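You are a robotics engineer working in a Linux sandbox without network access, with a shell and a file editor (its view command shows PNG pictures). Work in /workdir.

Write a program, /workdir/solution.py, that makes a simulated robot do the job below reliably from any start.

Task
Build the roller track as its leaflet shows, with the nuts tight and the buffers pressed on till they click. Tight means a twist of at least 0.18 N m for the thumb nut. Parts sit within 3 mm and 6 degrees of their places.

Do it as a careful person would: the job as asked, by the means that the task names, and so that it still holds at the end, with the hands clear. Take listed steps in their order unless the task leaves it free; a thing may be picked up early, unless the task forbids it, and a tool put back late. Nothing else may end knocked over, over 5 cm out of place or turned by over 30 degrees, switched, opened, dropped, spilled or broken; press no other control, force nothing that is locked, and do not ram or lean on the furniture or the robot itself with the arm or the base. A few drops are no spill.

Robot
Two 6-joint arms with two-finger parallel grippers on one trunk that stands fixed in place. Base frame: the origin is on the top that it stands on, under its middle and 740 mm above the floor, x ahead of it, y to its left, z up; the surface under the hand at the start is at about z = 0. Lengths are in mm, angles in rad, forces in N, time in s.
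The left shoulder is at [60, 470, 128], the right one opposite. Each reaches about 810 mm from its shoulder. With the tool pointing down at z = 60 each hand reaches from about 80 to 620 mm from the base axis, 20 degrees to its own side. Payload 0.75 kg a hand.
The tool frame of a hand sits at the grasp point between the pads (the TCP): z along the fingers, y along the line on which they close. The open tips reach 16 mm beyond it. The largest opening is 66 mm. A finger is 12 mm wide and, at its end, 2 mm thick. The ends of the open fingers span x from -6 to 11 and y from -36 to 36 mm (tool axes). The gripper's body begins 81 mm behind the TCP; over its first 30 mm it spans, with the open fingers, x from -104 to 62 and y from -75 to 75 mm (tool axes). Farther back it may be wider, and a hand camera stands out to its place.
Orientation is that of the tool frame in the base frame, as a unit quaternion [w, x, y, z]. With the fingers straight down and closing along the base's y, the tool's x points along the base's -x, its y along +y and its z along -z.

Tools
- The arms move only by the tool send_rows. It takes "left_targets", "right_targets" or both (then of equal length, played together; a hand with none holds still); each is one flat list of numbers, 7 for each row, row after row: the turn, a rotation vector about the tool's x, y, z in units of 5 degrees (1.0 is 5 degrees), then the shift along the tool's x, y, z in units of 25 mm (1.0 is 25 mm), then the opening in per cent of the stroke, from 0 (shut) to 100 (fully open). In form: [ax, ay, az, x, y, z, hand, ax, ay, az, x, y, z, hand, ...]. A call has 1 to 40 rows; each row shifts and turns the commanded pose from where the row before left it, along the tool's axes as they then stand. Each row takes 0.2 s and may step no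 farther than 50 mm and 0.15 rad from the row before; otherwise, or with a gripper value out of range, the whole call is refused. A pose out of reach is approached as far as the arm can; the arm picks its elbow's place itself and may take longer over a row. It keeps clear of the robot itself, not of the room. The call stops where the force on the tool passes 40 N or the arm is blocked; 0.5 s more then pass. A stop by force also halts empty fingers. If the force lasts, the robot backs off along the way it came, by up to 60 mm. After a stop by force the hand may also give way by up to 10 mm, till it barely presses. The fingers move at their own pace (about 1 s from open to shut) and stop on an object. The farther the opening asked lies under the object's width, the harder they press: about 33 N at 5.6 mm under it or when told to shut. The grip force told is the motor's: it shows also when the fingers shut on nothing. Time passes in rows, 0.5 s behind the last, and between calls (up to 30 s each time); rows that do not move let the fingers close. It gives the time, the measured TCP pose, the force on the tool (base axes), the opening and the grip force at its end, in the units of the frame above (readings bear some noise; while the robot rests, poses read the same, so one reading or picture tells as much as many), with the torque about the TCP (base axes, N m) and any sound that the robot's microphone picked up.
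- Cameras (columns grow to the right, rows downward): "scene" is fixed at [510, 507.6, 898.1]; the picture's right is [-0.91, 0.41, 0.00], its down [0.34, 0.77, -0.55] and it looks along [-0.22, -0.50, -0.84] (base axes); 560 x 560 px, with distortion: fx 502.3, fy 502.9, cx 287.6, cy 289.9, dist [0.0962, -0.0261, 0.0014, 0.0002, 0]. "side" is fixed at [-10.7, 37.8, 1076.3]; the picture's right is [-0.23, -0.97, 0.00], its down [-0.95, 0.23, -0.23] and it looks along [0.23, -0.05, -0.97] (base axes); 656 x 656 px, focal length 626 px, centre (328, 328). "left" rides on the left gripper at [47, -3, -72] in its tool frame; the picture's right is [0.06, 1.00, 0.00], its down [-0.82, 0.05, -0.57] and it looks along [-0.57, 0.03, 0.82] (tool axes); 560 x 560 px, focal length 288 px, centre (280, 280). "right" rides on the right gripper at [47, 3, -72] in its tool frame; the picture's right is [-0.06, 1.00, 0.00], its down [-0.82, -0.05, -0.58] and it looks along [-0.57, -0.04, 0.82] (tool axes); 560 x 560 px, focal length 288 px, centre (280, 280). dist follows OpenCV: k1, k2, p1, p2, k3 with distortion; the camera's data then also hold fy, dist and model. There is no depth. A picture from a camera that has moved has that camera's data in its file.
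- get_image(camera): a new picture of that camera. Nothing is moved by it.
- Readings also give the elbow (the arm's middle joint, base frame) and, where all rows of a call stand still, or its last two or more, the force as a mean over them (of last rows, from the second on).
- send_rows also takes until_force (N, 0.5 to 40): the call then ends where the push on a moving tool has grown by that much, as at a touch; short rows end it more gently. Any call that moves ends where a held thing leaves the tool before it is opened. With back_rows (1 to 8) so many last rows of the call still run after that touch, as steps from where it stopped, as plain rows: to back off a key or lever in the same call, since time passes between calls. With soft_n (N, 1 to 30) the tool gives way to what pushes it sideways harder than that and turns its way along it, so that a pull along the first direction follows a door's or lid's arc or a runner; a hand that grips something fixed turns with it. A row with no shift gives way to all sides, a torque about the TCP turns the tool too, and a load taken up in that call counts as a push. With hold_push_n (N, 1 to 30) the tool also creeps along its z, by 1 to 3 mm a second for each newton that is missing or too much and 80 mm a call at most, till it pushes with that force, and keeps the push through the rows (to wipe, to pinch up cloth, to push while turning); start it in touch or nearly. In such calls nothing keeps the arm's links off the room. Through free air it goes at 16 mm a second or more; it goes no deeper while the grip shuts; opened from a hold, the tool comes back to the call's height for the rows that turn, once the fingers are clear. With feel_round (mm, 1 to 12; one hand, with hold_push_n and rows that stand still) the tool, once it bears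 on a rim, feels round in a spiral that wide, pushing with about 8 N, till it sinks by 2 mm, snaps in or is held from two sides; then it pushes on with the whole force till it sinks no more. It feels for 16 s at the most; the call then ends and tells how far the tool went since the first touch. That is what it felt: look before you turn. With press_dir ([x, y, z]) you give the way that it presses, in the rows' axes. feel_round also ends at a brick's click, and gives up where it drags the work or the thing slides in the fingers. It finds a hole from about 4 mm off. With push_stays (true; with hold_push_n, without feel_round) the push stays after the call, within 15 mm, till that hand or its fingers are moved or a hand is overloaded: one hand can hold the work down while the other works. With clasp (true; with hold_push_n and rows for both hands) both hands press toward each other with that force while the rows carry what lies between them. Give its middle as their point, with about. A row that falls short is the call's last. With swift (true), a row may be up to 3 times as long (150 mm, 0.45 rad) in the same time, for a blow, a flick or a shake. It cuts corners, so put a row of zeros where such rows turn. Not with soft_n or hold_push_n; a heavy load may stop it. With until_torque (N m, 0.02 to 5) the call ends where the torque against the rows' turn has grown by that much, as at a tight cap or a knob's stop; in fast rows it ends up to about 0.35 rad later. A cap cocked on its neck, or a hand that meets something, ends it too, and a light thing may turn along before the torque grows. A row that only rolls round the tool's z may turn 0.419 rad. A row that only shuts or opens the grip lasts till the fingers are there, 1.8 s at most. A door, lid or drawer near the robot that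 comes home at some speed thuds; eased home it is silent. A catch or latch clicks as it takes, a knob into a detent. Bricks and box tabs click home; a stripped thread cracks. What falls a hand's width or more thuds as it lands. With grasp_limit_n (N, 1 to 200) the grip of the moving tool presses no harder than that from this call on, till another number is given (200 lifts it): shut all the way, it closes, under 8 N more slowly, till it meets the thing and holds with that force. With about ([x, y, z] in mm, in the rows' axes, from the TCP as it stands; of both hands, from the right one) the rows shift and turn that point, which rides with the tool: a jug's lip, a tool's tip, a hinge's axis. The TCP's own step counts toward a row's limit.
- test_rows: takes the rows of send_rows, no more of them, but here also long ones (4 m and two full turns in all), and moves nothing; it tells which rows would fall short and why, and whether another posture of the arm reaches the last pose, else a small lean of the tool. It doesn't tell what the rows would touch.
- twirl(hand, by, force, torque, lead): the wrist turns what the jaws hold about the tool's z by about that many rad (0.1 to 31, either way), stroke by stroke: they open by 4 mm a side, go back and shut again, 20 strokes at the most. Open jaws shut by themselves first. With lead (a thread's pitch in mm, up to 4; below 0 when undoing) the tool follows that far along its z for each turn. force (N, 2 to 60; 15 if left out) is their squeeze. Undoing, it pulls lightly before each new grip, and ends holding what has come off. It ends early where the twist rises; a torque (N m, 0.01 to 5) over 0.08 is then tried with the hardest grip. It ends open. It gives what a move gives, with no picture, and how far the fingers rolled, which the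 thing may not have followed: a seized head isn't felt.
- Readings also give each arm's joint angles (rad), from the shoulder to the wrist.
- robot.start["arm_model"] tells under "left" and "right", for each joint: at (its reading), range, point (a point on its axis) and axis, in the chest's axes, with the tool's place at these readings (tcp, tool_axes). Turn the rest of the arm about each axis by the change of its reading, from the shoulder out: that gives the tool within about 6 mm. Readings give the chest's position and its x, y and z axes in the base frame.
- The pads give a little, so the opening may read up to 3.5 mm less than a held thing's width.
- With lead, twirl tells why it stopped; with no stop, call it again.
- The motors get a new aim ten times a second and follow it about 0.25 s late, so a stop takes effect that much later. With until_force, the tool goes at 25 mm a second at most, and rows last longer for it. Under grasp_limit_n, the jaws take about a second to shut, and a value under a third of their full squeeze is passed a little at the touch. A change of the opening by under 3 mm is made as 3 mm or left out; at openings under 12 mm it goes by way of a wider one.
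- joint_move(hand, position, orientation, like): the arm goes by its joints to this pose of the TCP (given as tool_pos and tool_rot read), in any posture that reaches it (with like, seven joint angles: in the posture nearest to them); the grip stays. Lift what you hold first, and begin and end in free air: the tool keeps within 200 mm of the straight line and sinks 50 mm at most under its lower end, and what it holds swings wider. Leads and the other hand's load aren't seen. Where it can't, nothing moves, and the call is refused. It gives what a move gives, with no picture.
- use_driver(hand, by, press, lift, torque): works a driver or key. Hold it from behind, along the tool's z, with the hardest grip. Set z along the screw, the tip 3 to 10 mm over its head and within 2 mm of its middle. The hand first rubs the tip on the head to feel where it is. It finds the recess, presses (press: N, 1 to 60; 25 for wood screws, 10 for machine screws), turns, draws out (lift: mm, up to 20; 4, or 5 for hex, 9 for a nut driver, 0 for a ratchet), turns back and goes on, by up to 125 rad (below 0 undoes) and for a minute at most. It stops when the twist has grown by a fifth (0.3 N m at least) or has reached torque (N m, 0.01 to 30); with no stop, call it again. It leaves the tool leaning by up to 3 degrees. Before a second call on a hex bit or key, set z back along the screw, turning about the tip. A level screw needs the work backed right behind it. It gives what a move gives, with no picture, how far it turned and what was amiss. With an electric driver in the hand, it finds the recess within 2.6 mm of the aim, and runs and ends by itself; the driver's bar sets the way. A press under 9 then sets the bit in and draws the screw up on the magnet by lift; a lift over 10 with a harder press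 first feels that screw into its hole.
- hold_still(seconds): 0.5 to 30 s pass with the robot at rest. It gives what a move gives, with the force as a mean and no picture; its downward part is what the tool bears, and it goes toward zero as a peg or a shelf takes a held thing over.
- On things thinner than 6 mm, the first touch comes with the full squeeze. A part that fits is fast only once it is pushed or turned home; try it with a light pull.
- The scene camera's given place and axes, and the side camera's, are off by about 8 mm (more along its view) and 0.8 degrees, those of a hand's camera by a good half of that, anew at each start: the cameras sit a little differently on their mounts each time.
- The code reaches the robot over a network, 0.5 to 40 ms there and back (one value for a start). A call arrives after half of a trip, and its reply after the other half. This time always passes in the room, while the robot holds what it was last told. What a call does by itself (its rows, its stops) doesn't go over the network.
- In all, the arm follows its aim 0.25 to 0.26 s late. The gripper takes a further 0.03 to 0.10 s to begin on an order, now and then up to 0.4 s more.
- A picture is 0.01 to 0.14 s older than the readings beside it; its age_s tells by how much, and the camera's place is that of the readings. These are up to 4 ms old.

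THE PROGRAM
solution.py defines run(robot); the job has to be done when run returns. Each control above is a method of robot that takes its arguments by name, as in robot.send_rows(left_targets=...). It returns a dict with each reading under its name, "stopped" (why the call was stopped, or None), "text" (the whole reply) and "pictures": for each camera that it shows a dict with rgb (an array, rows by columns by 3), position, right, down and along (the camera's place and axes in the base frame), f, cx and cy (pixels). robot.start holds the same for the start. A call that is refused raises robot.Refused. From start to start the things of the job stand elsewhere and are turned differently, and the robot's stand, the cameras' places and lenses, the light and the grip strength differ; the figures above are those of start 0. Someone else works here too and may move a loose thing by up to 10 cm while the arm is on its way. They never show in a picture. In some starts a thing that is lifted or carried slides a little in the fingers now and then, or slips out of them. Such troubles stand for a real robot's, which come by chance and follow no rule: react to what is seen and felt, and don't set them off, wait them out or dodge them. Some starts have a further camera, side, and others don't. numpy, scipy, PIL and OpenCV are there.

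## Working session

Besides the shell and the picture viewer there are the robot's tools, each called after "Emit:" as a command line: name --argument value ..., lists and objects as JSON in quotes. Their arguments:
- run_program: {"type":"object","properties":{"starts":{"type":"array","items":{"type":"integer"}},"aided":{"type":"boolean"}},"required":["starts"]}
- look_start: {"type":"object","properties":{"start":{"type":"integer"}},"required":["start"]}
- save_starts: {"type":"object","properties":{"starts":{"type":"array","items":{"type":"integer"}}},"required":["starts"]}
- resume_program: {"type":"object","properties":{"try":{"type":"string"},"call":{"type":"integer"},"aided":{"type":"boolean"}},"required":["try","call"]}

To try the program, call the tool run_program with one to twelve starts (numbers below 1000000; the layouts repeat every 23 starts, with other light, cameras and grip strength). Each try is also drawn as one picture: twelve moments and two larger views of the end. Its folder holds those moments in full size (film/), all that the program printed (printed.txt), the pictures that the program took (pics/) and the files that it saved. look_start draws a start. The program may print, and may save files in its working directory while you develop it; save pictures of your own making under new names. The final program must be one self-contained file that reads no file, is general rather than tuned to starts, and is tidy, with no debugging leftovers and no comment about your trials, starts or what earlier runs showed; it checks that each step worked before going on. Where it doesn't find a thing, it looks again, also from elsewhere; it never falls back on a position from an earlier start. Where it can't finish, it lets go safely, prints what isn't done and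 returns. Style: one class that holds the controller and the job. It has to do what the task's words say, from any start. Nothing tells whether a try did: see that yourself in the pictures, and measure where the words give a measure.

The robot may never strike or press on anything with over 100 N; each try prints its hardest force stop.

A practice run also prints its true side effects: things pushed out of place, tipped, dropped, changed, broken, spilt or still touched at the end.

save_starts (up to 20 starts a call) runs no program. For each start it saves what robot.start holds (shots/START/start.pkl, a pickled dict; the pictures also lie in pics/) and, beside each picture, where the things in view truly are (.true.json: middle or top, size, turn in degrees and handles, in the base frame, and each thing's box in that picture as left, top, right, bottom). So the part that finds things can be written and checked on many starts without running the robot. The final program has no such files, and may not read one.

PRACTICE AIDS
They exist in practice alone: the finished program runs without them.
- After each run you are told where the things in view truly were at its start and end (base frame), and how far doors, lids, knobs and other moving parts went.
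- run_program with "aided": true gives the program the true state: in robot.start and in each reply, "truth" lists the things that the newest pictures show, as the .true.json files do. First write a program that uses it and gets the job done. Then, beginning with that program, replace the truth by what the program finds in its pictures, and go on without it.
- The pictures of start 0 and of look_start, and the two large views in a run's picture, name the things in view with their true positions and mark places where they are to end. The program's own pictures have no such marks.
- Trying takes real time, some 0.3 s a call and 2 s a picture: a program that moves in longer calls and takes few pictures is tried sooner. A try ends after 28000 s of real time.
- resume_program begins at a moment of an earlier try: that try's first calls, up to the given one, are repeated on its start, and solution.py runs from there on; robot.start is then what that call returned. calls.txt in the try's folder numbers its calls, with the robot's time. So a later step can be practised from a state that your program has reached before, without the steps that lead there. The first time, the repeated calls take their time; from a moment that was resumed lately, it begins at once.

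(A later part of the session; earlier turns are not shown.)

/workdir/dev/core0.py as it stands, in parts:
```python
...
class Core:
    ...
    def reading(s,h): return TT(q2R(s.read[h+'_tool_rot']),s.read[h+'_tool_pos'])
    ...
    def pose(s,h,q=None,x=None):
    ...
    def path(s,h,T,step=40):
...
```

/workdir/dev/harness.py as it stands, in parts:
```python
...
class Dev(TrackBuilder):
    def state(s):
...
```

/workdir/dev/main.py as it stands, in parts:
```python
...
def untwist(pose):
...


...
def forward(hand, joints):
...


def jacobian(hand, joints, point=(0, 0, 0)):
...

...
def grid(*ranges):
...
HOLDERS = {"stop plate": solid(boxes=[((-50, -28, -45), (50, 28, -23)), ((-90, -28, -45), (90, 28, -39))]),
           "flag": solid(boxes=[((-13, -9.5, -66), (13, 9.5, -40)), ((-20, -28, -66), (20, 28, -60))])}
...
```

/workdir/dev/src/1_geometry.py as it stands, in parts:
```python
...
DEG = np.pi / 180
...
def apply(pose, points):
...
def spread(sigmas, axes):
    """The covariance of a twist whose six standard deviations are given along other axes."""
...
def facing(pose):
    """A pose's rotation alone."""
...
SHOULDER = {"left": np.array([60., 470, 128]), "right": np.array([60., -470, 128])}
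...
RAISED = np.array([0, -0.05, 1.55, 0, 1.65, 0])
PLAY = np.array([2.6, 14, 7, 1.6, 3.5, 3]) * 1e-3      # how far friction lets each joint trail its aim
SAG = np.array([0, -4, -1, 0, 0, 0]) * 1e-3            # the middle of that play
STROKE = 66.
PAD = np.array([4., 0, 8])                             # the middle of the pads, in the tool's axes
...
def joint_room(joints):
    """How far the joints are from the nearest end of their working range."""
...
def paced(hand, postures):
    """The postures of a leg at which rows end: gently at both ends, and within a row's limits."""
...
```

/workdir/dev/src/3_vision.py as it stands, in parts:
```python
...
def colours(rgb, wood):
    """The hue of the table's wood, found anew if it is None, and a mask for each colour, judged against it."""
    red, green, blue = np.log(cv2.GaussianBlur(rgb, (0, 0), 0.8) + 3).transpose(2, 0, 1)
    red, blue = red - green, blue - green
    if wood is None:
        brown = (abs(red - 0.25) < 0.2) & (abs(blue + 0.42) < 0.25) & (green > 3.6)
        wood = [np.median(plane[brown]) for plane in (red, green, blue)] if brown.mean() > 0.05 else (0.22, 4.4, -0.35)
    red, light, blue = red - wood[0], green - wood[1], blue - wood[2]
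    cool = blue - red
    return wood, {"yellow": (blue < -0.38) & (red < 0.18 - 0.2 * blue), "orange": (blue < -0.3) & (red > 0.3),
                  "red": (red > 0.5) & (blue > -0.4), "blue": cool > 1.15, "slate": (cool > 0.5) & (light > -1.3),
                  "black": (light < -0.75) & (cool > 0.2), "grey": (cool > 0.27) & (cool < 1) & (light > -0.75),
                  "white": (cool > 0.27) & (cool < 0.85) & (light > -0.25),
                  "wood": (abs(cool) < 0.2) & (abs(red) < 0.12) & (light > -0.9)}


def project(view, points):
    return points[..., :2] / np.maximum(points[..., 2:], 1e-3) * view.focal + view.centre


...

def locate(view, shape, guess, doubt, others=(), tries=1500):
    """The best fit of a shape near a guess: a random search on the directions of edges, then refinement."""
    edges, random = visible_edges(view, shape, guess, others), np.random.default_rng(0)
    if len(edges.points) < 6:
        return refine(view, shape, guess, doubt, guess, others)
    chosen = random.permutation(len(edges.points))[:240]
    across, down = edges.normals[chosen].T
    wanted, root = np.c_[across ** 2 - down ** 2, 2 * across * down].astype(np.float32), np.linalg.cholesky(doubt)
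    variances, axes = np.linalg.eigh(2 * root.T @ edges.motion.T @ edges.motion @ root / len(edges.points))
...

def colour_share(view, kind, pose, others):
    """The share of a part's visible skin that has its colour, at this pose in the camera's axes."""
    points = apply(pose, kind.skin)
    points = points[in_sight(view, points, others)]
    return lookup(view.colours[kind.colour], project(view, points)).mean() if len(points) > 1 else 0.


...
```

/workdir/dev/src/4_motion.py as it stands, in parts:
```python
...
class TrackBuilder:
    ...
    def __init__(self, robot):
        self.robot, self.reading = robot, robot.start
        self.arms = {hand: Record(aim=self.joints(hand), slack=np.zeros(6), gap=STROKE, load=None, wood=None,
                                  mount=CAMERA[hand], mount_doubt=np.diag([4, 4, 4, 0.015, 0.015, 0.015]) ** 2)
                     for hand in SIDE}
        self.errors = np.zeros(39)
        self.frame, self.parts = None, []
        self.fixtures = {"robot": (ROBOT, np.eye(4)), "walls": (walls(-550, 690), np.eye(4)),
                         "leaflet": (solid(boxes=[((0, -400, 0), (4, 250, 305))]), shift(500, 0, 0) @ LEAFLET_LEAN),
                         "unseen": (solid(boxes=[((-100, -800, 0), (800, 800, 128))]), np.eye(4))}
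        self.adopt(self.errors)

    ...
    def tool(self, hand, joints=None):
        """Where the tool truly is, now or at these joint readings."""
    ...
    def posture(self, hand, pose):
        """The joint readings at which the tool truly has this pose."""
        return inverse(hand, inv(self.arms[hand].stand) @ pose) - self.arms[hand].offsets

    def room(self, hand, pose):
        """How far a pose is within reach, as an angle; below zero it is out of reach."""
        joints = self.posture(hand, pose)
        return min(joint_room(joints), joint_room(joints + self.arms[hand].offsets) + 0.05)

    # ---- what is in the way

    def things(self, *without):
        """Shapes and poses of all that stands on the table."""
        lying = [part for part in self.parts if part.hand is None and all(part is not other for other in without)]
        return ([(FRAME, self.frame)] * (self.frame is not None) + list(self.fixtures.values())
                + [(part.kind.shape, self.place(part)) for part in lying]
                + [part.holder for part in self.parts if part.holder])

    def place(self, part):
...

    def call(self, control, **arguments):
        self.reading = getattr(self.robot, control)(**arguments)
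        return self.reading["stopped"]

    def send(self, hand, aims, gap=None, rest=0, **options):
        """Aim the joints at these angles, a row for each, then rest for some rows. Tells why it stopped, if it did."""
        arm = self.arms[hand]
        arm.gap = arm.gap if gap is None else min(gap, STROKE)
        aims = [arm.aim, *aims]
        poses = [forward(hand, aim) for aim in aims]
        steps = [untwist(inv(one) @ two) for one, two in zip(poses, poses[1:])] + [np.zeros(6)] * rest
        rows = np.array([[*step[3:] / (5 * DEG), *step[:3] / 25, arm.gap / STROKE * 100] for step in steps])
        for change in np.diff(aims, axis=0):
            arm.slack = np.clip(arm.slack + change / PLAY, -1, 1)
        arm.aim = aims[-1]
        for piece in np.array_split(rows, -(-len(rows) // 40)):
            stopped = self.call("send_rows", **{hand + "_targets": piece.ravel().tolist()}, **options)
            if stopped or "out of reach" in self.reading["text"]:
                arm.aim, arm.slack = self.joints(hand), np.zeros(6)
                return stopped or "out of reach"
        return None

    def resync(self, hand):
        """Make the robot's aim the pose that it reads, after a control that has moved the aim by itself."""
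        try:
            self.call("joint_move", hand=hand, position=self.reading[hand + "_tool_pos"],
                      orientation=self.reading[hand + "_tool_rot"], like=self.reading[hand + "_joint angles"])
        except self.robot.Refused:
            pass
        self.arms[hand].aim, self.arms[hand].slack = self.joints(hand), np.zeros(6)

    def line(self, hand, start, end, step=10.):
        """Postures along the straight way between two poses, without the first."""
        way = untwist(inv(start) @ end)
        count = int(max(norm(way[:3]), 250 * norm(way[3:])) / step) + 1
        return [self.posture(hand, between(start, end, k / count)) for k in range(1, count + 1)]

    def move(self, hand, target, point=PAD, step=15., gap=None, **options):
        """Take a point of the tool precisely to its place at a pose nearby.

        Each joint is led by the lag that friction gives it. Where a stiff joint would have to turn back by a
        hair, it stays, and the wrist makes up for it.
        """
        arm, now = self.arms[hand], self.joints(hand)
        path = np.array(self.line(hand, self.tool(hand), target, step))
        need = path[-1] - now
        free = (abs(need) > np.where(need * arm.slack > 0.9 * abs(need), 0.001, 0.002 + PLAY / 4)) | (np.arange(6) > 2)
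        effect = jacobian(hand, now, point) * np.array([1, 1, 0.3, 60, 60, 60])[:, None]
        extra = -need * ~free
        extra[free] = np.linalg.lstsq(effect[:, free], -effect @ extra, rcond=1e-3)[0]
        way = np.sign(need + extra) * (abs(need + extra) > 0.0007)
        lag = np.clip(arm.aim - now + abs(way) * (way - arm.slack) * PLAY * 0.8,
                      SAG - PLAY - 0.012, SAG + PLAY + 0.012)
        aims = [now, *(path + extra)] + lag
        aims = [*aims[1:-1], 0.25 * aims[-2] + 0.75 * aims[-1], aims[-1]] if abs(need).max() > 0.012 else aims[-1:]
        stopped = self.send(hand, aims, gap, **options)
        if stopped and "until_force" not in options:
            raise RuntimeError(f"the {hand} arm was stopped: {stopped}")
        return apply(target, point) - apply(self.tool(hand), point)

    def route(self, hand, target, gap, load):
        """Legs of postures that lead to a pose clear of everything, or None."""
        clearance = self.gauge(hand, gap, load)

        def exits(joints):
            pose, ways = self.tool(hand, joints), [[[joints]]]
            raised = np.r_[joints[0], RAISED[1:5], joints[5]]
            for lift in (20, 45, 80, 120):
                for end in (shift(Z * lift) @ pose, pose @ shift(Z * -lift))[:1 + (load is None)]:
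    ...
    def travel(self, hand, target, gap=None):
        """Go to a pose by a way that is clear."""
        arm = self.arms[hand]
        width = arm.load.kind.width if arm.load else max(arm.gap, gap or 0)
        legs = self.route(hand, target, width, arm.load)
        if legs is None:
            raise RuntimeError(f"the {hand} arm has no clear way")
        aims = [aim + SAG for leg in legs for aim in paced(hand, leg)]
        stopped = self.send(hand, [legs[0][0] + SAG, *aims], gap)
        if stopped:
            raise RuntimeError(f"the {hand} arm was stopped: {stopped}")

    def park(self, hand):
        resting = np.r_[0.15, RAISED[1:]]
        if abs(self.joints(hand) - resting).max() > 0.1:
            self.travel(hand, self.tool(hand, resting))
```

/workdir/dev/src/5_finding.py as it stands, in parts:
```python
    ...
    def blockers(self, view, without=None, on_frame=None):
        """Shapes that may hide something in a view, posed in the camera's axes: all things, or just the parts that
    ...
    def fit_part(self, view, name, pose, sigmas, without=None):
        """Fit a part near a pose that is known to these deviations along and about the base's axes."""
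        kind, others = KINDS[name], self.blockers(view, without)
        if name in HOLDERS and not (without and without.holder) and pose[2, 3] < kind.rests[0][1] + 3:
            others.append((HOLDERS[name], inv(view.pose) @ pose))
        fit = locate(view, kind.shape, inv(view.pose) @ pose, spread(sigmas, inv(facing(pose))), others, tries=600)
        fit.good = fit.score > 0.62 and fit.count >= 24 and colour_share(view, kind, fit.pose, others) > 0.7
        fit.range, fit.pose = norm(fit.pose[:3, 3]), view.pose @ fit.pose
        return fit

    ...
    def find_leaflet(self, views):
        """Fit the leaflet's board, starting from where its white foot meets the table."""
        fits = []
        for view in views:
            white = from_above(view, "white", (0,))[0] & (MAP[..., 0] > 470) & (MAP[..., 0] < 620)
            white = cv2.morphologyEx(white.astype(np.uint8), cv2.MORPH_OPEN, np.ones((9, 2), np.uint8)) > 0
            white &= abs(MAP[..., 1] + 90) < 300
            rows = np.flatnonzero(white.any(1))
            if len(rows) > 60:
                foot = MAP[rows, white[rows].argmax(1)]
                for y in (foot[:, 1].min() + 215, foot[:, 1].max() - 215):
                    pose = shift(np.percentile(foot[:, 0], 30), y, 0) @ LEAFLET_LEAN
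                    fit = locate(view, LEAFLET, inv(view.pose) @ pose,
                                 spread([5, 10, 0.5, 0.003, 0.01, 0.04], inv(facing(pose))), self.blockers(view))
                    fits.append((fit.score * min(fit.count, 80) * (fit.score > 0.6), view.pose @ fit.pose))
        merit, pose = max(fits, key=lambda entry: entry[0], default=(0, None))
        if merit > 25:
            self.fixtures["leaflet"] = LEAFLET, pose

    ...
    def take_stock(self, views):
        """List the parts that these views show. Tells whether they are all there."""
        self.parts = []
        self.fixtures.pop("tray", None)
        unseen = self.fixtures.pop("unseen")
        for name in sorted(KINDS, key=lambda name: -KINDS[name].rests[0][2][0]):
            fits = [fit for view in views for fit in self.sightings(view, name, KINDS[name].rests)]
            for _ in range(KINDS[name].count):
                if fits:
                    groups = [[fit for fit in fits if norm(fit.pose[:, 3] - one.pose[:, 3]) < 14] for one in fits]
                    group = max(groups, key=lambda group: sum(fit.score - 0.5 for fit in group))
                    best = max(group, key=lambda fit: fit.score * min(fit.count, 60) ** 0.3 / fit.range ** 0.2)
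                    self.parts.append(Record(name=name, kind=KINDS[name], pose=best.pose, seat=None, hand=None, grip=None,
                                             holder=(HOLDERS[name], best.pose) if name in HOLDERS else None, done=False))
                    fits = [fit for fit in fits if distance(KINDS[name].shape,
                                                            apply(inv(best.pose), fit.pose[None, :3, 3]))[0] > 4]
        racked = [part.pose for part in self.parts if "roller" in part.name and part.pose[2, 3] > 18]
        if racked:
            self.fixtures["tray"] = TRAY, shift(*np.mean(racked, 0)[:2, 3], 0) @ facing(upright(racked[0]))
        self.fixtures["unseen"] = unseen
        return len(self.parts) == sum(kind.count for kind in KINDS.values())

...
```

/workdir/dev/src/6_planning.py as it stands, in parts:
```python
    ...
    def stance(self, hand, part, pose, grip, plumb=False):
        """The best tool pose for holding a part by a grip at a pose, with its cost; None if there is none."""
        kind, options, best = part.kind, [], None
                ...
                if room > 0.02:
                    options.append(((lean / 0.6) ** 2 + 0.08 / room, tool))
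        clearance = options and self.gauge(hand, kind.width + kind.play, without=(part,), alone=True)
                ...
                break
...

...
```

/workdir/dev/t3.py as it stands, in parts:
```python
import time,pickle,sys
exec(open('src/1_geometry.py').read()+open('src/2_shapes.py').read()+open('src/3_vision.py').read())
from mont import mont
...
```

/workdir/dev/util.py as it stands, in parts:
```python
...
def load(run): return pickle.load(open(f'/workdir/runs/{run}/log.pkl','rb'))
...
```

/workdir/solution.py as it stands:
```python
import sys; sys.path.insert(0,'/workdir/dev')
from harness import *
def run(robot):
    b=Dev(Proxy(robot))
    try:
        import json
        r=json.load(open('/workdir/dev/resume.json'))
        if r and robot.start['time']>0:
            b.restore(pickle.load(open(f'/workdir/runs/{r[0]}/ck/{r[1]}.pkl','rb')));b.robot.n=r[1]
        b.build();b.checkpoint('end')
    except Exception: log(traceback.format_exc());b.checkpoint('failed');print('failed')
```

```bash
cd /workdir && ls runs/011_start7 runs/012_start7 runs/013_start7 && ls dev && head -c 1500 runs/012_start7/log.txt; echo; ls -la runs/01[123]_start7/*.pkl; ls /workdir/*.py /tmp/*.py 2>/dev/null; cat runs/012_start7/solution.py 2>/dev/null | head -60
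```

```text
runs/011_start7:
calls.txt
film
film.png
lag.pkl
log.txt
pics
printed.txt
probe.pkl
solution.py

runs/012_start7:
calls.txt
film
film.png
lag.pkl
log.txt
pics
printed.txt
probe.pkl
solution.py

runs/013_start7:
calls.txt
film
film.png
lag.pkl
log.txt
pics
printed.txt
solution.py
__pycache__
an1.py
an2.py
an3.py
an4.py
ba.py
ba0.py
core0.py
ctl.py
fing.pkl
fing0.py
fing1.py
fit1.pkl
fit2.pkl
fit3.pkl
frame0.py
g1.py
g2.py
g3.py
g4.py
g5.py
g6.py
g7.py
g8.py
geo.py
harness.py
kin.py
log.txt
main.py
mk.sh
mont.py
par1.pkl
par2.pkl
resume.json
show.py
src
t1.py
t10.py
t11.py
t12.py
t13.py
t14.py
t15.py
t2.py
t3.py
t4.py
t5.py
t6.py
t7.py
t8.py
t9.py
truthlib.py
util.py
vis.py
wrapper.py
zoom.py

-rw-r--r-- 1 agent agent  42856 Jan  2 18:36 runs/011_start7/lag.pkl
-rw-r--r-- 1 agent agent 374979 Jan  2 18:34 runs/011_start7/probe.pkl
-rw-r--r-- 1 agent agent  42859 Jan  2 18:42 runs/012_start7/lag.pkl
-rw-r--r-- 1 agent agent  18234 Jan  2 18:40 runs/012_start7/probe.pkl
-rw-r--r-- 1 agent agent  25504 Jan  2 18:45 runs/013_start7/lag.pkl
/workdir/solution.py
import sys; sys.path.insert(0,'/workdir/dev')
from harness import *
def run(robot):
    b=Dev(Proxy(robot));b.restore(pickle.load(open('/workdir/runs/010_start7/ck/86.pkl','rb')))
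    def rows(poses,g):
        return np.array([[*s[3:]/(5*DEG),*s[:3]/25,g] for s in (untwist(inv(a)@c) for a,c in zip(poses,poses[1:]))]).ravel().tolist()
    h='right';out=[]
    for now in(66,32):
      b.send(h,[],now,rest=1)
      for head,yaw,lean,z in itertools.product((-45,-5,20,45,75),(0,90),(0,30),(13,30)):
        if now==66 and (head!=20): continue
        for g in ((100,48,0) if head==20 else (48,)):
            d=turn(Z*head*DEG)[:3,0];P=[shift(SHOULDER[h]*(1,1,0)+d*r+Z*z)@turn(Z*head*DEG)@turn(Y*lean*DEG)@turn(Z*yaw*DEG)@DOWN for r in range(200,100,-3)]
            t=robot.test_rows(right_targets=rows([forward(h,b.arms[h].aim),*P],g))['text'];out.append((now,g,head,yaw,lean,z,t))
    pickle.dump(out,open('probe.pkl','wb'))
    D=[];rng=np.random.default_rng(0)
    b.park('right');h='left'
    for c in((280,20,130),(280,250,130),(200,100,140),(420,150,130)):
        T=shift(c)@DOWN;b.travel(h,T);q0=b.posture(h,T)
        for k in range(50):
            q=b.arms[h].aim;goal=q+np.array([.003,.009,.005,.002,.003,.003])*(1+.3*rng.normal(size=6))*np.sign(np.sin((k+.5)*2*np.pi/np.array([12,24,16,12,16,12])+np.pi/2))
            if k%10==9: goal=q
            b.send(h,[goal]);r=b.reading;D.append((goal,b.joints(h),r[h+'_contact_force'],r[h+'_wrist_torque']))
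    pickle.dump(D,open('lag.pkl','wb'))
```

```bash
cd /workdir && cat runs/013_start7/solution.py; cat dev/t14.py dev/t15.py; cat > /tmp/l.py <<'E'
import sys; sys.path.insert(0,'/workdir/dev')
import os; os.chdir('/tmp')
from harness import *
import matplotlib; matplotlib.use('Agg'); import matplotlib.pyplot as plt
E
python3 -c "import matplotlib; print(matplotlib.__version__)"
```

```text
import sys; sys.path.insert(0,'/workdir/dev')
from harness import *
def run(robot):
    b=Dev(Proxy(robot));b.restore(pickle.load(open('/workdir/runs/010_start7/ck/86.pkl','rb')))
    b.park('right');h='left';T=shift(280,100,130)@DOWN
    b.travel(h,T);D={}
    def step(six,rows=1,rest=0,**o):
        P=forward(h,b.arms[h].aim);b.send(h,[inverse(h,shift(np.array(six[:3])*(k+1)/rows)@P@turn(np.array(six[3:])*(k+1)/rows)) for k in range(rows)],rest=rest,**o)
        return b.arms[h].aim,b.joints(h)
    u=np.array([.86,.51,0,0,0,0]);s=1
    for name,d,kw in(('.02',.02,{}),('.1',.1,{}),('.3',.3,{}),('1',1,{}),('3',3,{}),('3x6',3,dict(rows=6)),('3rest',3,dict(rest=2)),('3until',3,dict(until_force=30)),('3about',3,dict(about=[0,0,1]))):
        if d>=3: s=-s
        step(u*s*4);D[name]=[step(u*s*d,**kw) for _ in range(16)]
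    D['rot']=[step([0,0,0,0,.002,0]) for _ in range(16)]
    pickle.dump(D,open('lag.pkl','wb'))
    for k,v in D.items():
        A,Q=np.array(v).transpose(1,0,2);log(k,'rms dL',np.diff(A-Q,axis=0).std(0)*1e3,'L mean',(A-Q).mean(0)*1e3,'sd',(A-Q).std(0)*1e3)
from harness import *
import re
b=load_ck('010_start7',86);b.parts=[];b.frame=None;b.fixtures={'robot':b.fixtures['robot']};b.arms['left'].offsets*=0;b.arms['right'].offsets=np.zeros(6);b.arms['right'].stand=np.eye(4)
g=b.gauge('right',66,alone=True);line=''
for name,head,z,yaw,P,t in pickle.load(open('/workdir/runs/011_start7/probe.pkl','rb')):
    m=re.search(r'\(row (\d+): ([^;]*);',t)
    if yaw==-135: print(line);line=f'{name} {head} z{z}: '
    if m:
        k=int(m[1])-1;q=inverse('right',P[k]);line+=f" {yaw}:r{260-6*k}/{'B' if 'body' in m[2] else m[2][:14]}/{g(q):.0f}/{joint_room(q):.1f}"
    else: line+=f' {yaw}:ok'
print(line)
from harness import *
for run in('010_start7',):
  ns=sorted(int(f.split('/')[-1][:-4]) for f in glob.glob(f'/workdir/runs/{run}/v/*'))
  for n in ns[::4]:
    d=pickle.load(open(f'/workdir/runs/{run}/v/{n}.pkl','rb'));h=d['hand'];a=d['state']['arms'][h].aim;q=d['joints']
    print(n,h[0],((a-q)*1e3).round().astype(int),(forward(h,a)[:3,3]-forward(h,q)[:3,3]).round(),end=' | ' if n%2 else '\n')
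D=pickle.load(open('/workdir/runs/013_start7/lag.pkl','rb'));print()
for k in('.1','1','3','3x6','3rest','rot'):
    A,Q=np.array(D[k]).transpose(1,0,2)
    for j in(0,2,3): print(k,j,((A-Q)[:,j]*1e3).round(1))Traceback (most recent call last):
  File "<string>", line 1, in <module>
    import matplotlib; print(matplotlib.__version__)
    ^^^^^^^^^^^^^^^^^
ModuleNotFoundError: No module named 'matplotlib'
```

```bash
cd /tmp && export OMP_NUM_THREADS=1 && cat > /tmp/l.py <<'E'
import sys; sys.path.insert(0,'/workdir/dev')
from harness import *
D=pickle.load(open('/workdir/runs/012_start7/lag.pkl','rb'))
h='left'
A=np.array([d[0] for d in D]);Q=np.array([d[1] for d in D])
T=np.array([jacobian(h,d[1]).T@np.r_[np.array(d[2])/1000,d[3]] for d in D])
for j in range(3):
  for s in (0,50):
    print('joint',j+1)
    print(' aim',((A[s:s+34,j]-A[s,j])*1e3).round().astype(int))
    print(' q  ',((Q[s:s+34,j]-A[s,j])*1e3).round().astype(int))
    print(' tau',(T[s:s+34,j]*100).round().astype(int))
for j in range(3,6):
    s=0
    print('joint',j+1)
    print(' aim',((A[s:s+34,j]-A[s,j])*1e3).round().astype(int))
    print(' q  ',((Q[s:s+34,j]-A[s,j])*1e3).round().astype(int))
    print(' tau',(T[s:s+34,j]*100).round().astype(int))
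E
python3 /tmp/l.py
```

```text
joint 1
 aim [  0   4   5   2  -2  -4  -7 -11 -15 -15 -13  -8  -5  -1   0  -2  -5  -8  -9  -9 -13 -11  -8  -7  -4  -1   2   0  -5  -5  -8 -10 -14 -12]
 q   [  0   3   4   4   2  -2  -3  -5 -10 -10 -10 -10  -5  -3   1   2  -2  -5  -5  -5  -9  -9  -9  -9  -4  -4   1   1  -3  -3  -7  -8 -13 -12]
 tau [ 73  14 -34  -3   6  -6   0  41 -20   7   8 -22  21 -14  -5  15   0  34  32  24  34  15  -8 -37   6  29 -13 -48 -25  47  -5   1  -8  15]
joint 1
 aim [  0   3   7   5   1  -2  -6 -10 -14 -14 -13 -10  -6  -3   0  -4  -9 -10 -13 -13 -15 -13  -9  -6  -2   1   4   2  -1  -1  -5  -7 -10  -8]
 q   [  2   2   2   2   1   1  -1  -7  -9 -10 -13 -14 -11  -6  -2  -2  -8  -9 -10 -13 -13 -12 -11  -4  -1   0   2   3   1   1  -3  -3  -4  -7]
 tau [ 22  16   2  23   9  14  22  20  28  -2 -19   2 -10 -11 -21   0  -2 -50   7   3 -15 -11 -23 -16 -18  -5   2  -8  -4  12  21   5  27 -22]
joint 2
 aim [  0  12  20  32  41  49  41  30  17  17  11  -1  -9 -23 -34 -47 -54 -60 -50 -50 -39 -29 -17  -5   3  13  21  30  41  41  35  22  13   3]
 q   [-12  -3   7  13  24  33  35  35  35  35  35  30  24   4  -2 -19 -26 -38 -38 -38 -38 -38 -30 -20 -14  -3   5  14  26  28  29  28  29  29]
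 tau [  68  -29  -76 -102  -32   57   26   48   75   83   73  124   45   41  -31    4   32  -19  -49  -42   46   28   27   30   46   15   44    5  -14   63  -47  -18  -28   -7]
joint 2
 aim [  0   7  13  24  33  38  32  22  11  11  -3 -10 -23 -35 -43 -51 -57 -71 -62 -62 -49 -41 -30 -23 -10   0  12  24  32  32  19  10   3  -7]
 q   [  2   2   2   3  12  21  21  22  21  21   9   2  -9 -23 -31 -37 -43 -58 -59 -59 -60 -59 -50 -40 -30 -20  -6   3  14  14  15  15  13   7]
 tau [-18 -22 -24  -3 -40  25   5  37  67  67  75  25  25   2  36   0 -16   7  -8 -11  53  13  36  30   1   9  17  28  69  25   3   8  22  -8]
joint 3
 aim [  0   4   7  12   8   3  -3  -8 -14 -14 -21 -27 -20 -14  -9  -4  -1   5   9   9   4   0  -5 -11 -13 -16 -20 -27 -21 -21 -15  -9  -5  -1]
 q   [  1  -1   1  10  11  10   3  -9 -11 -11 -16 -24 -24 -16 -13  -9  -5  10  17  17  17  10   2  -1  -1  -5  -8 -16 -17 -16 -11  -7  -7  -4]
 tau [ 172  -13  -25  -49   68  137   96   52   81   88  -34   69  -51  -91 -174 -160 -135 -162 -156 -118   25  103  149  139  138  145  129  102   51  123  -76  -74 -142 -156]
joint 3
 aim [  0   5  12  17  12   6  -1  -6  -9  -9 -15 -19 -15 -12  -9  -4   2   5  10  10   3  -4  -8 -14 -19 -25 -30 -36 -35 -35 -31 -24 -17 -10]
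 q   [ -2   5   9  16  16  14  11   7   2   0  -3  -7  -8  -7  -8  -7   0   2  11  11  11   7   4  -7  -9 -13 -19 -21 -26 -26 -26 -25 -17 -12]
 tau [ -93  -95  -24  -26  -11  119   64   28   56   68   39   11    2  -57  -38 -119 -144 -131  -86 -103   84   50  120  110   88  125  106  140  186  124  -31  -95 -110 -112]
joint 4
 aim [  0   1   3   0  -1  -4  -7  -8 -10 -10  -8  -7  -6  -5  -2  -3  -5  -6  -8  -8  -9  -8  -5  -3  -1   1   2   0  -2  -2  -4  -6  -9  -7]
 q   [ -4  -4  -4  -4  -4  -4 -10 -10 -11 -11 -11  -9 -10  -8  -6  -6  -5  -5 -11 -11 -10 -10 -10  -6  -6  -1  -1  -1  -2  -2  -3  -6  -6  -6]
 tau [ 27  10 -15  -5   1  -2   5  17  -6   8   4  -7   8  -4   0  10   4  16  17  11  10  -1  -7 -18  -6   5 -12 -26 -11  18   5   1   7   9]
joint 5
 aim [  0   2   5   7   5   2   0  -5  -8  -8 -11 -14 -12  -9  -7  -3   0   2   5   5   3   0  -4  -7  -9 -12 -16 -19 -15 -15 -13 -11  -9  -8]
 q   [  3   4   6   7   7   7   6   4   4   4  -7  -9  -9 -10  -4  -6  -2  -2  -2  -2  -2  -1   0  -6 -13 -15 -15 -16 -18 -18 -18 -14 -12  -7]
 tau [ 108    5   13   12   76   90   79   22   36   37  -59   -9  -70 -104 -131 -147 -142 -129 -103  -84    2   68  121  111  102  116   98   95   47   71  -41  -51 -116 -127]
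joint 6
 aim [  0   3   6   2  -1  -4  -8 -13 -17 -17 -14 -10  -7  -5   0  -4  -8 -11 -15 -15 -17 -14 -10  -6  -2  -1   2   0  -3  -3  -6  -8 -11  -7]
 q   [  1   3   4   5   4   0  -2  -3  -7  -7  -7  -7  -4  -3   2   1  -3  -5 -10 -10 -12 -12 -12  -7  -2   0   3   3  -1  -1  -5  -6  -9  -9]
 tau [ 1  4 -1 -1 -2  4  3 -1  4  2  4 -1  1 -3  1 -1  0  0  0  0 -1 -2  1 -1 -5 -4 -2  3 -3  2  2 -1  6 -1]
```

```bash
cd /tmp && export OMP_NUM_THREADS=1 && cut -c1-200 /workdir/runs/013_start7/log.txt && cat > /tmp/l.py <<'E'
import sys; sys.path.insert(0,'/workdir/dev')
from harness import *
D=pickle.load(open('/workdir/runs/013_start7/lag.pkl','rb'));h='left'
for k,v in D.items():
    A,Q=np.array(v).transpose(1,0,2)
    E=np.array([np.r_[forward(h,q)[:3,3]-forward(h,a)[:3,3],untwist(inv(forward(h,a))@forward(h,q))[3:]*1e3] for a,q in zip(A,Q)])
    print(k,'rms d',np.diff(E[3:],axis=0).std(0),'sd',E[3:].std(0), 'lag1 corr',[round(np.corrcoef(np.diff(E[3:,j])[1:],np.diff(E[3:,j])[:-1])[0,1],1) for j in range(3)])
E
python3 /tmp/l.py 2>/dev/null
```

```text
.02 rms dL [0.05 0.   0.   0.16 0.   0.02] L mean [ -7.15  18.97 -13.32   1.42  -1.56  -2.26] sd [0.31 0.01 0.01 0.31 0.01 0.25]
.1 rms dL [0.62 0.77 0.72 0.13 0.27 0.8 ] L mean [-4.77 15.36 -8.64  0.96 -0.77 -0.6 ] sd [0.8  2.   2.48 0.19 0.18 1.11]
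.3 rms dL [1.24 0.57 1.02 0.22 0.4  1.25] L mean [-2.88 14.49 -5.6   0.86 -0.43  1.02] sd [1.18 0.57 2.37 0.22 0.52 1.28]
1 rms dL [1.37 0.74 0.45 0.23 0.16 1.61] L mean [-1.23 14.01 -6.01  0.5   0.73  3.13] sd [1.23 0.87 1.38 0.26 0.95 1.21]
3 rms dL [0.99 0.41 1.18 0.26 0.76 1.15] L mean [ 3.24  8.05 -1.39  1.01 -1.28  8.88] sd [0.85 1.72 2.41 0.59 1.39 0.8 ]
3x6 rms dL [1.41 0.42 1.18 0.35 0.78 1.34] L mean [ -1.67   9.05 -15.67   1.06   5.96   2.81] sd [1.33 2.46 8.33 0.67 4.25 1.3 ]
3rest rms dL [1.52 0.56 1.07 0.23 0.81 1.41] L mean [  4.54   8.13 -31.99   1.21  12.12  10.59] sd [1.08 1.71 2.55 0.57 1.42 1.11]
3until rms dL [1.01 0.38 1.3  0.33 0.8  1.41] L mean [ -2.4    9.06 -36.84   0.86  15.74   2.51] sd [1.54 2.25 1.5  0.57 0.93 1.46]
3about rms dL [1.03 0.38 1.37 0.27 0.93 0.94] L mean [  4.21   8.19 -33.18   1.23  12.5   10.41] sd [1.49 1.55 2.43 0.6  1.02 1.52]
rot rms dL [1.27 0.17 1.03 3.4  1.57 2.81] L mean [ -2.08  12.54 -44.22   5.48  21.2   -4.33] sd [1.86 3.14 3.21 2.7  2.9  3.62]
.02 rms d [0.01 0.   0.   0.09 0.15 0.07] sd [0.05 0.03 0.   0.15 0.24 0.12] lag1 corr [np.float64(-0.1), np.float64(-0.1), np.float64(-0.1)]
.1 rms d [0.27 0.25 0.39 0.92 0.66 0.26] sd [0.39 0.43 0.34 0.66 0.46 0.44] lag1 corr [np.float64(-0.4), np.float64(0.4), np.float64(-0.2)]
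.3 rms d [0.46 0.28 0.33 0.46 0.48 0.45] sd [0.49 0.42 0.54 1.15 0.98 0.53] lag1 corr [np.float64(-0.6), np.float64(-0.0), np.float64(-0.0)]
1 rms d [0.47 0.35 0.32 0.47 0.5  0.5 ] sd [0.47 0.28 0.6  0.7  0.66 0.58] lag1 corr [np.float64(-0.0), np.float64(-0.1), np.float64(-0.2)]
3 rms d [0.36 0.26 0.29 0.49 0.43 0.71] sd [0.42 0.22 0.61 1.05 0.44 0.58] lag1 corr [np.float64(-0.2), np.float64(-0.4), np.float64(0.5)]
3x6 rms d [0.46 0.36 0.36 0.54 0.48 0.62] sd [0.94 1.03 1.2  1.05 1.31 0.41] lag1 corr [np.float64(0.2), np.float64(0.1), np.float64(-0.3)]
3rest rms d [0.54 0.27 0.39 0.94 0.62 0.42] sd [0.39 0.43 0.82 1.58 0.48 0.52] lag1 corr [np.float64(-0.6), np.float64(0.3), np.float64(-0.1)]
3until rms d [0.41 0.34 0.41 0.59 0.5  0.65] sd [0.51 0.36 0.9  1.78 0.62 0.4 ] lag1 corr [np.float64(0.4), np.float64(0.1), np.float64(0.2)]
3about rms d [0.38 0.37 0.42 0.75 0.57 0.48] sd [0.37 0.44 1.06 2.4  0.7  0.42] lag1 corr [np.float64(-0.2), np.float64(-0.2), np.float64(-0.1)]
rot rms d [0.44 0.32 0.34 1.69 3.43 0.33] sd [0.6  0.42 0.75 2.03 2.45 0.61] lag1 corr [np.float64(-0.1), np.float64(-0.0), np.float64(0.3)]
```

```bash
cd /workdir && tail -n +150 runs/010_start7/log.txt | cut -c1-260; grep -n "" runs/010_start7/calls.txt | sed -n '325,333p' | cut -c1-300; tail -20 runs/010_start15/log.txt | cut -c1-400
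```

```text
    [315] frame 0.89/123 d [ 0.1  0.1  0.1  0.  -0.   0. ]
    [318] settle 3x miss [0.2 0.5 0.4] rot [-0.2 -0.1 -0.3] F [-3.0, -1.0, 0.0]
    [319] grip 0.75/33 d [ 0.2  0.1  0.  -0.1 -0.6 -0.1] w 19.0 in frame [132.  -32.   72.5]
    [319] frame 0.88/93 d [ 0.1 -0.1  0.2 -0.  -0.   0. ]
    [324] settle 5x miss [0.8 0.2 2.3] rot [-0.2  0.  -0.4] F [-2.6, -2.3, -1.1]
    [325] settle 1x miss [-0.5 -0.6 -1.8] rot [-0.2  0.1  0.5] F [-1.1, -0.4, 3.7]
    [326] grip 0.80/36 d [ 0.4 -0.  -0.5  0.  -0.7  0. ] w 20.5 in frame [131.2 -31.5  63.2]
    [326] frame 0.89/91 d [ 0.   0.4  0.   0.1  0.  -0. ]
    [327] settle 1x miss [-0.2 -0.5 -3.4] rot [ 0.1  0.2 -0.1] F [-4.3, -5.9, 13.3]
  [328] send_rows {}   ['heard: snap']
    [331] frame 0.91/161 d [-0.2 -0.6 -0.2 -0.2 -0.   0.1]
    [331] part 0.70/52 True d [-0.4  0.6  0.5 -0.   0.1  0. ]
== checkpoint 331 t=426.4 real=343 cpu=67 buffer
  plan buffer at [  99. -219.   11.] right cost 4.7 tilt 45 direct
    [333] part 0.77/69 False d [ 0.6 -0.1 -0.4  0.1  0.1 -0.9]
Traceback (most recent call last):
  File "solution.py", line 10, in run
    b.build();b.checkpoint('end')
    ~~~~~~~^^
  File "/workdir/dev/main.py", line 1345, in build
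    self.mount(name, seat)
    ~~~~~~~~~~^^^^^^^^^^^^
  File "/workdir/dev/main.py", line 1322, in mount
    self.pick(part, plan.stance)
    ~~~~~~~~~^^^^^^^^^^^^^^^^^^^
  File "/workdir/dev/main.py", line 1238, in pick
    self.grasp(part, stance)
    ~~~~~~~~~~^^^^^^^^^^^^^^
  File "/workdir/dev/main.py", line 1219, in grasp
    self.sense_part(self.look(hand), part)
    ~~~~~~~~~~~~~~~^^^^^^^^^^^^^^^^^^^^^^^
  File "/workdir/dev/main.py", line 1188, in sense_part
    raise RuntimeError(f"the {part.name} isn't where it was")
RuntimeError: the buffer isn't where it was

== checkpoint 333 t=444.6 real=363 cpu=78 failed
325:325 420.7 s send_rows
326:326 420.7 s get_image
327:327 421.8 s send_rows
328:328 423.5 s send_rows
329:329 424.5 s send_rows
330:330 426.4 s send_rows
331:331 426.4 s get_image
332:332 444.6 s send_rows
333:333 444.6 s get_image
    ~~~~~~~~~~^^^^^^^^^^^^
  File "/workdir/dev/main.py", line 1322, in mount
    self.pick(part, plan.stance)
    ~~~~~~~~~^^^^^^^^^^^^^^^^^^^
  File "/workdir/dev/main.py", line 1238, in pick
    self.grasp(part, stance)
    ~~~~~~~~~~^^^^^^^^^^^^^^
  File "/workdir/dev/main.py", line 1222, in grasp
    self.settle(hand, part.pose @ same @ inv(stance.grip) @ shift(Z * -back), within=within)
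    ~~~~~~~~~~~^^^^^^^^^^^^^^^^^^^^^^^^^^^^^^^^^^^^^^^^^^^^^^^^^^^^^^^^^^^^^^^^^^^^^^^^^^^^^
  File "/workdir/dev/harness.py", line 57, in settle
    n=s.robot.n;m=super().settle(hand,target,point,within);log(f'    {s._n()} settle {s.robot.n-n}x miss',m.round(1),'rot',six(inv(s.tool(hand))@target)[3:],'F',s.reading[hand+'_contact_force']);return m
                  ~~~~~~~~~~~~~~^^^^^^^^^^^^^^^^^^^^^^^^^^
  File "/workdir/dev/main.py", line 1205, in settle
    miss = self.move(hand, target, point)
  File "/workdir/dev/main.py", line 798, in move
    raise RuntimeError(f"the {hand} arm was stopped: {stopped}")
RuntimeError: the right arm was stopped: out of reach

== checkpoint 327 t=458.9 real=374 cpu=81 failed
```

```bash
cd /workdir/dev
python3 - <<'E'
import re
def sub(f,a,b,n=1):
    s=open(f).read();assert s.count(a)>=1,(f,a);open(f,'w').write(s.replace(a,b) if n==0 else s.replace(a,b,n))
def between(f,a,b,new):
    s=open(f).read();i=s.index(a);j=s.index(b,i) if b else len(s);open(f,'w').write(s[:i]+new+s[j:])
open('/workdir/dev/ed.py','w').write('''def sub(f,a,b,n=1):
    f='/workdir/dev/'+f;s=open(f).read();assert s.count(a)>=1,(f,a);open(f,'w').write(s.replace(a,b) if n==0 else s.replace(a,b,n))
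def span(f,a,b,new):
    f='/workdir/dev/'+f;s=open(f).read();i=s.index(a);j=s.index(b,i) if b else len(s);open(f,'w').write(s[:i]+new+s[j:])
''')
g='src/1_geometry.py'
sub(g,"PLAY = np.array([2.6, 14, 7, 1.6, 3.5, 3]) * 1e-3      # how","PLAY = np.array([2.8, 18, 7.5, 2, 3.5, 3]) * 1e-3      # how")
sub(g,"SAG = np.array([0, -4, -1, 0, 0, 0]) * 1e-3            #","SAG = np.array([0, -2, -1, 0, 0, 0]) * 1e-3            #")
v='src/3_vision.py'
between(v,"    red, light, blue = red - wood[0]","def project",'''    red, blue = red - wood[0], blue - wood[2]
    cool = blue - red
    table = (abs(cool) < 0.2) & (abs(red) < 0.12) & (green > wood[1] - 0.9)
    light = green - (np.median(green[table]) if table.mean() > 0.05 else wood[1])
    return wood, {"yellow": (blue < -0.38) & (red < 0.18 - 0.2 * blue), "orange": (blue < -0.3) & (red > 0.3),
                  "red": (red > 0.5) & (blue > -0.4), "blue": cool > 1.15, "slate": (cool > 0.5) & (light > -1.3),
                  "black": (light < -0.75) & (cool > 0.2) | (light < -1.3),
                  "grey": (cool > 0.27) & (cool < 1) & (light > -0.75),
                  "white": (cool > 0.27) & (cool < 0.85) & (light > -0.25), "wood": table}


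''')
sub(v,"def colour_share(",'''def relocate(view, shape, guess, doubt, others):
    """Like locate, but a shape that has plainly moved farther than the doubt allows is found too."""
    near, far = locate(view, shape, guess, doubt, others, 600), locate(view, shape, guess, 16 * doubt, others, 2500)
    return far if far.score > near.score + 0.04 and far.count > 0.7 * near.count else near


def colour_share(''')
m='src/4_motion.py'
between(m,"    def call(self","    def line(",'''    def call(self, control, **arguments):
        self.reading = getattr(self.robot, control)(**arguments)
        self.clicked = self.clicked or any("heard" in line and ("snap" in line or "click" in line)
                                           for line in self.reading["text"].splitlines())
        return self.reading["stopped"]

    def send(self, hand, aims, gap=None, rest=0):
        """Aim the joints at these angles, a row for each, then rest for some rows."""
        arm = self.arms[hand]
        arm.gap = arm.gap if gap is None else min(gap, STROKE)
        aims = [arm.aim, *aims]
        poses = [forward(hand, aim) for aim in aims]
        steps = [untwist(inv(one) @ two) for one, two in zip(poses, poses[1:])] + [np.zeros(6)] * rest
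        rows = np.array([[*step[3:] / (5 * DEG), *step[:3] / 25, arm.gap / STROKE * 100] for step in steps])
        for change in np.diff(aims, axis=0):
            arm.slack = np.clip(arm.slack + change / PLAY, -1, 1)
        arm.aim = aims[-1]
        for piece in np.array_split(rows, -(-len(rows) // 40)):
            stopped = self.call("send_rows", **{hand + "_targets": piece.ravel().tolist()})
            if stopped or "out of reach" in self.reading["text"]:
                arm.aim, arm.slack = self.joints(hand), np.zeros(6)
                raise RuntimeError(f"the {hand} arm was stopped: {stopped or 'out of reach'}")

    def rebase(self, hand):
        """In free air the aim leads the joints by their friction alone; this keeps errors from adding up."""
        arm = self.arms[hand]
        arm.aim = self.joints(hand) + SAG + arm.slack * PLAY

    def ease(self, hand):
        """Take off the push with which the arm bears on something."""
        arm, now = self.arms[hand], self.joints(hand)
        lag = np.clip(arm.aim - now, SAG - PLAY, SAG + PLAY)
        if abs(arm.aim - now - lag).max() > 0.003:
            self.send(hand, np.linspace(arm.aim, now + lag, 3)[1:])
            arm.slack = (lag - SAG) / PLAY

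''')
between(m,"    def move(self","    def route(",'''    def move(self, hand, target, point=PAD, step=15.):
        """Take a point of the tool precisely to its place at a pose nearby.

        Each joint is led by the lag that friction gives it. Where a joint would have to turn back by a hair,
        which it does unevenly, it stays and the others make up for it.
        """
        arm, now = self.arms[hand], self.joints(hand)
        path = np.array(self.line(hand, self.tool(hand), target, step))
        need, options = path[-1] - now, []
        effect = jacobian(hand, now, point) * np.array([1, 1, 0.35, 60, 60, 70])[:, None]
        for free in grid(*[(1, 0)] * 6):
            change = free * np.linalg.lstsq(effect * free, effect @ need, rcond=1e-4)[0]
            lead = free * (np.sign(change) - arm.slack) * PLAY * 0.8
            options.append((norm(effect @ (change - need)) ** 2 + norm(0.22 * effect * lead) ** 2, change, lead))
        _, change, lead = min(options, key=lambda option: option[0])
        aims = np.clip(arm.aim - now, SAG - PLAY - 0.012, SAG + PLAY + 0.012) + lead + [now, *(path + change - need)]
        self.send(hand, [*aims[1:-1], 0.25 * aims[-2] + 0.75 * aims[-1], aims[-1]] if abs(need).max() > 0.015
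                  else aims[-1:])
        turned = self.joints(hand) - now
        arm.slack = np.where((abs(turned) > 0.001) & (turned * change > 0), np.sign(turned), arm.slack)

    def settle(self, hand, target, point=PAD, within=0.45, span=20.):
        """Move till a point of the tool, and what reaches a span beyond it, is within so many mm over its place."""
        for _ in range(8):
            self.move(hand, target, point)
            error = target @ inv(self.tool(hand))
            miss = apply(target, point) - apply(self.tool(hand), point)
            if norm([*miss[:2], span * error[1, 0]]) < within and -within - 1 < miss[2] < within + 2.5:
                break
        return miss

''')
between(m,"        aims = [aim + SAG for leg","    def park(",'''        self.ease(hand)
        self.send(hand, [legs[0][0] + SAG, *(aim + SAG for leg in legs for aim in paced(hand, leg))], gap)
        self.rebase(hand)

''')
between(m,"    def room(self","    # ---- what is in the way",'''    def room(self, hand, pose):
        """How far a pose is within reach, as an angle; below zero it is out of reach or too near the arm's foot."""
        joints = self.posture(hand, pose)
        body = pose[:3, 3] - 100 * pose[:3, 2] - SHOULDER[hand]
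        out = norm(body[:2])
        foot = 166 + 22 * abs(pose[:2, 1] @ body[:2]) / out - 0.3 * max(body[2] + 10, 0)
        return min(joint_room(joints), joint_room(joints + self.arms[hand].offsets) + 0.05, (out - foot) / 100)

''')
sub(m,"        self.frame, self.parts = None, []\n","        self.frame, self.parts, self.clicked = None, [], False\n        self.attempt, self.failures = None, []\n")
f='src/5_finding.py'
sub(f,'''        fit = locate(view, kind.shape, inv(view.pose) @ pose, spread(sigmas, inv(facing(pose))), others, tries=600)
''','''        fit = (relocate if without else locate)(view, kind.shape, inv(view.pose) @ pose,
                                                spread(sigmas, inv(facing(pose))), others)
''')
sub(v,"def locate(view, shape, guess, doubt, others=(), tries=1500):","def locate(view, shape, guess, doubt, others=(), tries=600):")
sub(v,"locate(view, shape, guess, doubt, others, 600), locate(","locate(view, shape, guess, doubt, others), locate(")
sub(f,"inv(facing(pose))), self.blockers(view))","inv(facing(pose))), self.blockers(view),\n                                 tries=1500)")
sub(f,"holder=(HOLDERS[name], best.pose) if name in HOLDERS else None, done=False))","holder=(HOLDERS[name], best.pose) if name in HOLDERS else None, done=False,\n                                             lost=False, mishaps=0, evidence=0.))")
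p='src/6_planning.py'
sub(p,"options.append(((lean / 0.6) ** 2 + 0.08 / room, tool))",'''failed = sum(norm(untwist(inv(tool) @ other.tool) * (1, 1, 1, 90, 90, 90)) < 20
                                 for other in self.failures if other.hand == hand)
                    options.append(((lean / 0.6) ** 2 + 0.08 / room + 1.5 * failed, tool))''')
E
sed -n '1,200p' t10.py; cat mk.sh
```

```text
from harness import *
from truthlib import truth
WALL=dict(zip(range(23),[-605,-670,-640,-700,-650,-640,-690,-640,-630,-630,-588,-615,-565,-625,-680,-750,-615,-790,-560,-660,-660,-670,-655]))
class Fake:
    class Refused(Exception): pass
    def __init__(s): s.start=pickle.load(open('/workdir/shots/1/start.pkl','rb'))
def world(i):
    b=Dev(Proxy(Fake()));del b.fixtures['unseen'];b.fixtures['walls']=walls(WALL[i],720),np.eye(4)
    for t in truth(i):
        c=np.array(t['centre'],float);yaw=t.get('yaw',t.get('turn',0))*DEG;n=t['name']
        if n=='track frame': b.frame=shift(c[0],c[1],0)@turn(Z*yaw);continue
        n={'guide rail':'rail','route flag':'flag','rubber buffer':'buffer'}.get(n,n)
        P=shift(c)@turn(Z*(yaw+(90*DEG if 'roller' in n or n=='buffer' else 0)))@KINDS[n].rests[0][0]
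        b.parts.append(Record(name=n,kind=KINDS[n],pose=P,seat=None,hand=None,grip=None,holder=(HOLDERS[n],P) if n in HOLDERS else None,done=False))
    R=[p.pose for p in b.parts if 'roller' in p.name];b.fixtures['tray']=TRAY,shift(*np.mean(R,0)[:2,3],0)@facing(upright(R[0]))
    rails=[p.pose for p in b.parts if p.name=='rail'];xm=max(apply(r,[[136,0,0],[-136,0,0]])[:,0].max() for r in rails)
    b.fixtures['leaflet']=LEAFLET,shift(max(xm+36,510),-60,0)@LEAFLET_LEAN
    return b
if __name__=='__main__':
  for i in map(int,sys.argv[1:]):
    b=world(i);t0=time.time();out=[]
    for name,seats in STEPS.items():
        seats=sorted(seats,key=lambda s:(b.frame@s)[1,3])
        for seat in seats:
            c=[p for p in b.parts if p.name==name and not p.done]
            if not c: continue
            p=min(c,key=lambda p:p.pose[0,3]);txt=''
            for k in range(3):
                try: pl=b.plan(p,seat)
                except RuntimeError as e: txt+='NONE';break
                txt+=f'{pl.stance.hand[0]}{pl.cost:.1f}'+('^' if pl.spot.air else '')
                if pl.spot.air: p.hand=pl.taker.hand;p.grip=pl.taker.grip
                else: p.hand=None;p.seat=pl.spot.seat;p.pose=b.spot_pose(pl.spot)
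                if pl.spot.seat is seat: break
            p.hand=None;p.seat=seat;p.done=True;out.append(name[:2]+':'+txt)
    print(i,' '.join(out),round(time.time()-t0),flush=True)
#!/bin/sh
cat /workdir/dev/src/*.py > /workdir/dev/main.py && python -m py_compile /workdir/dev/main.py
```

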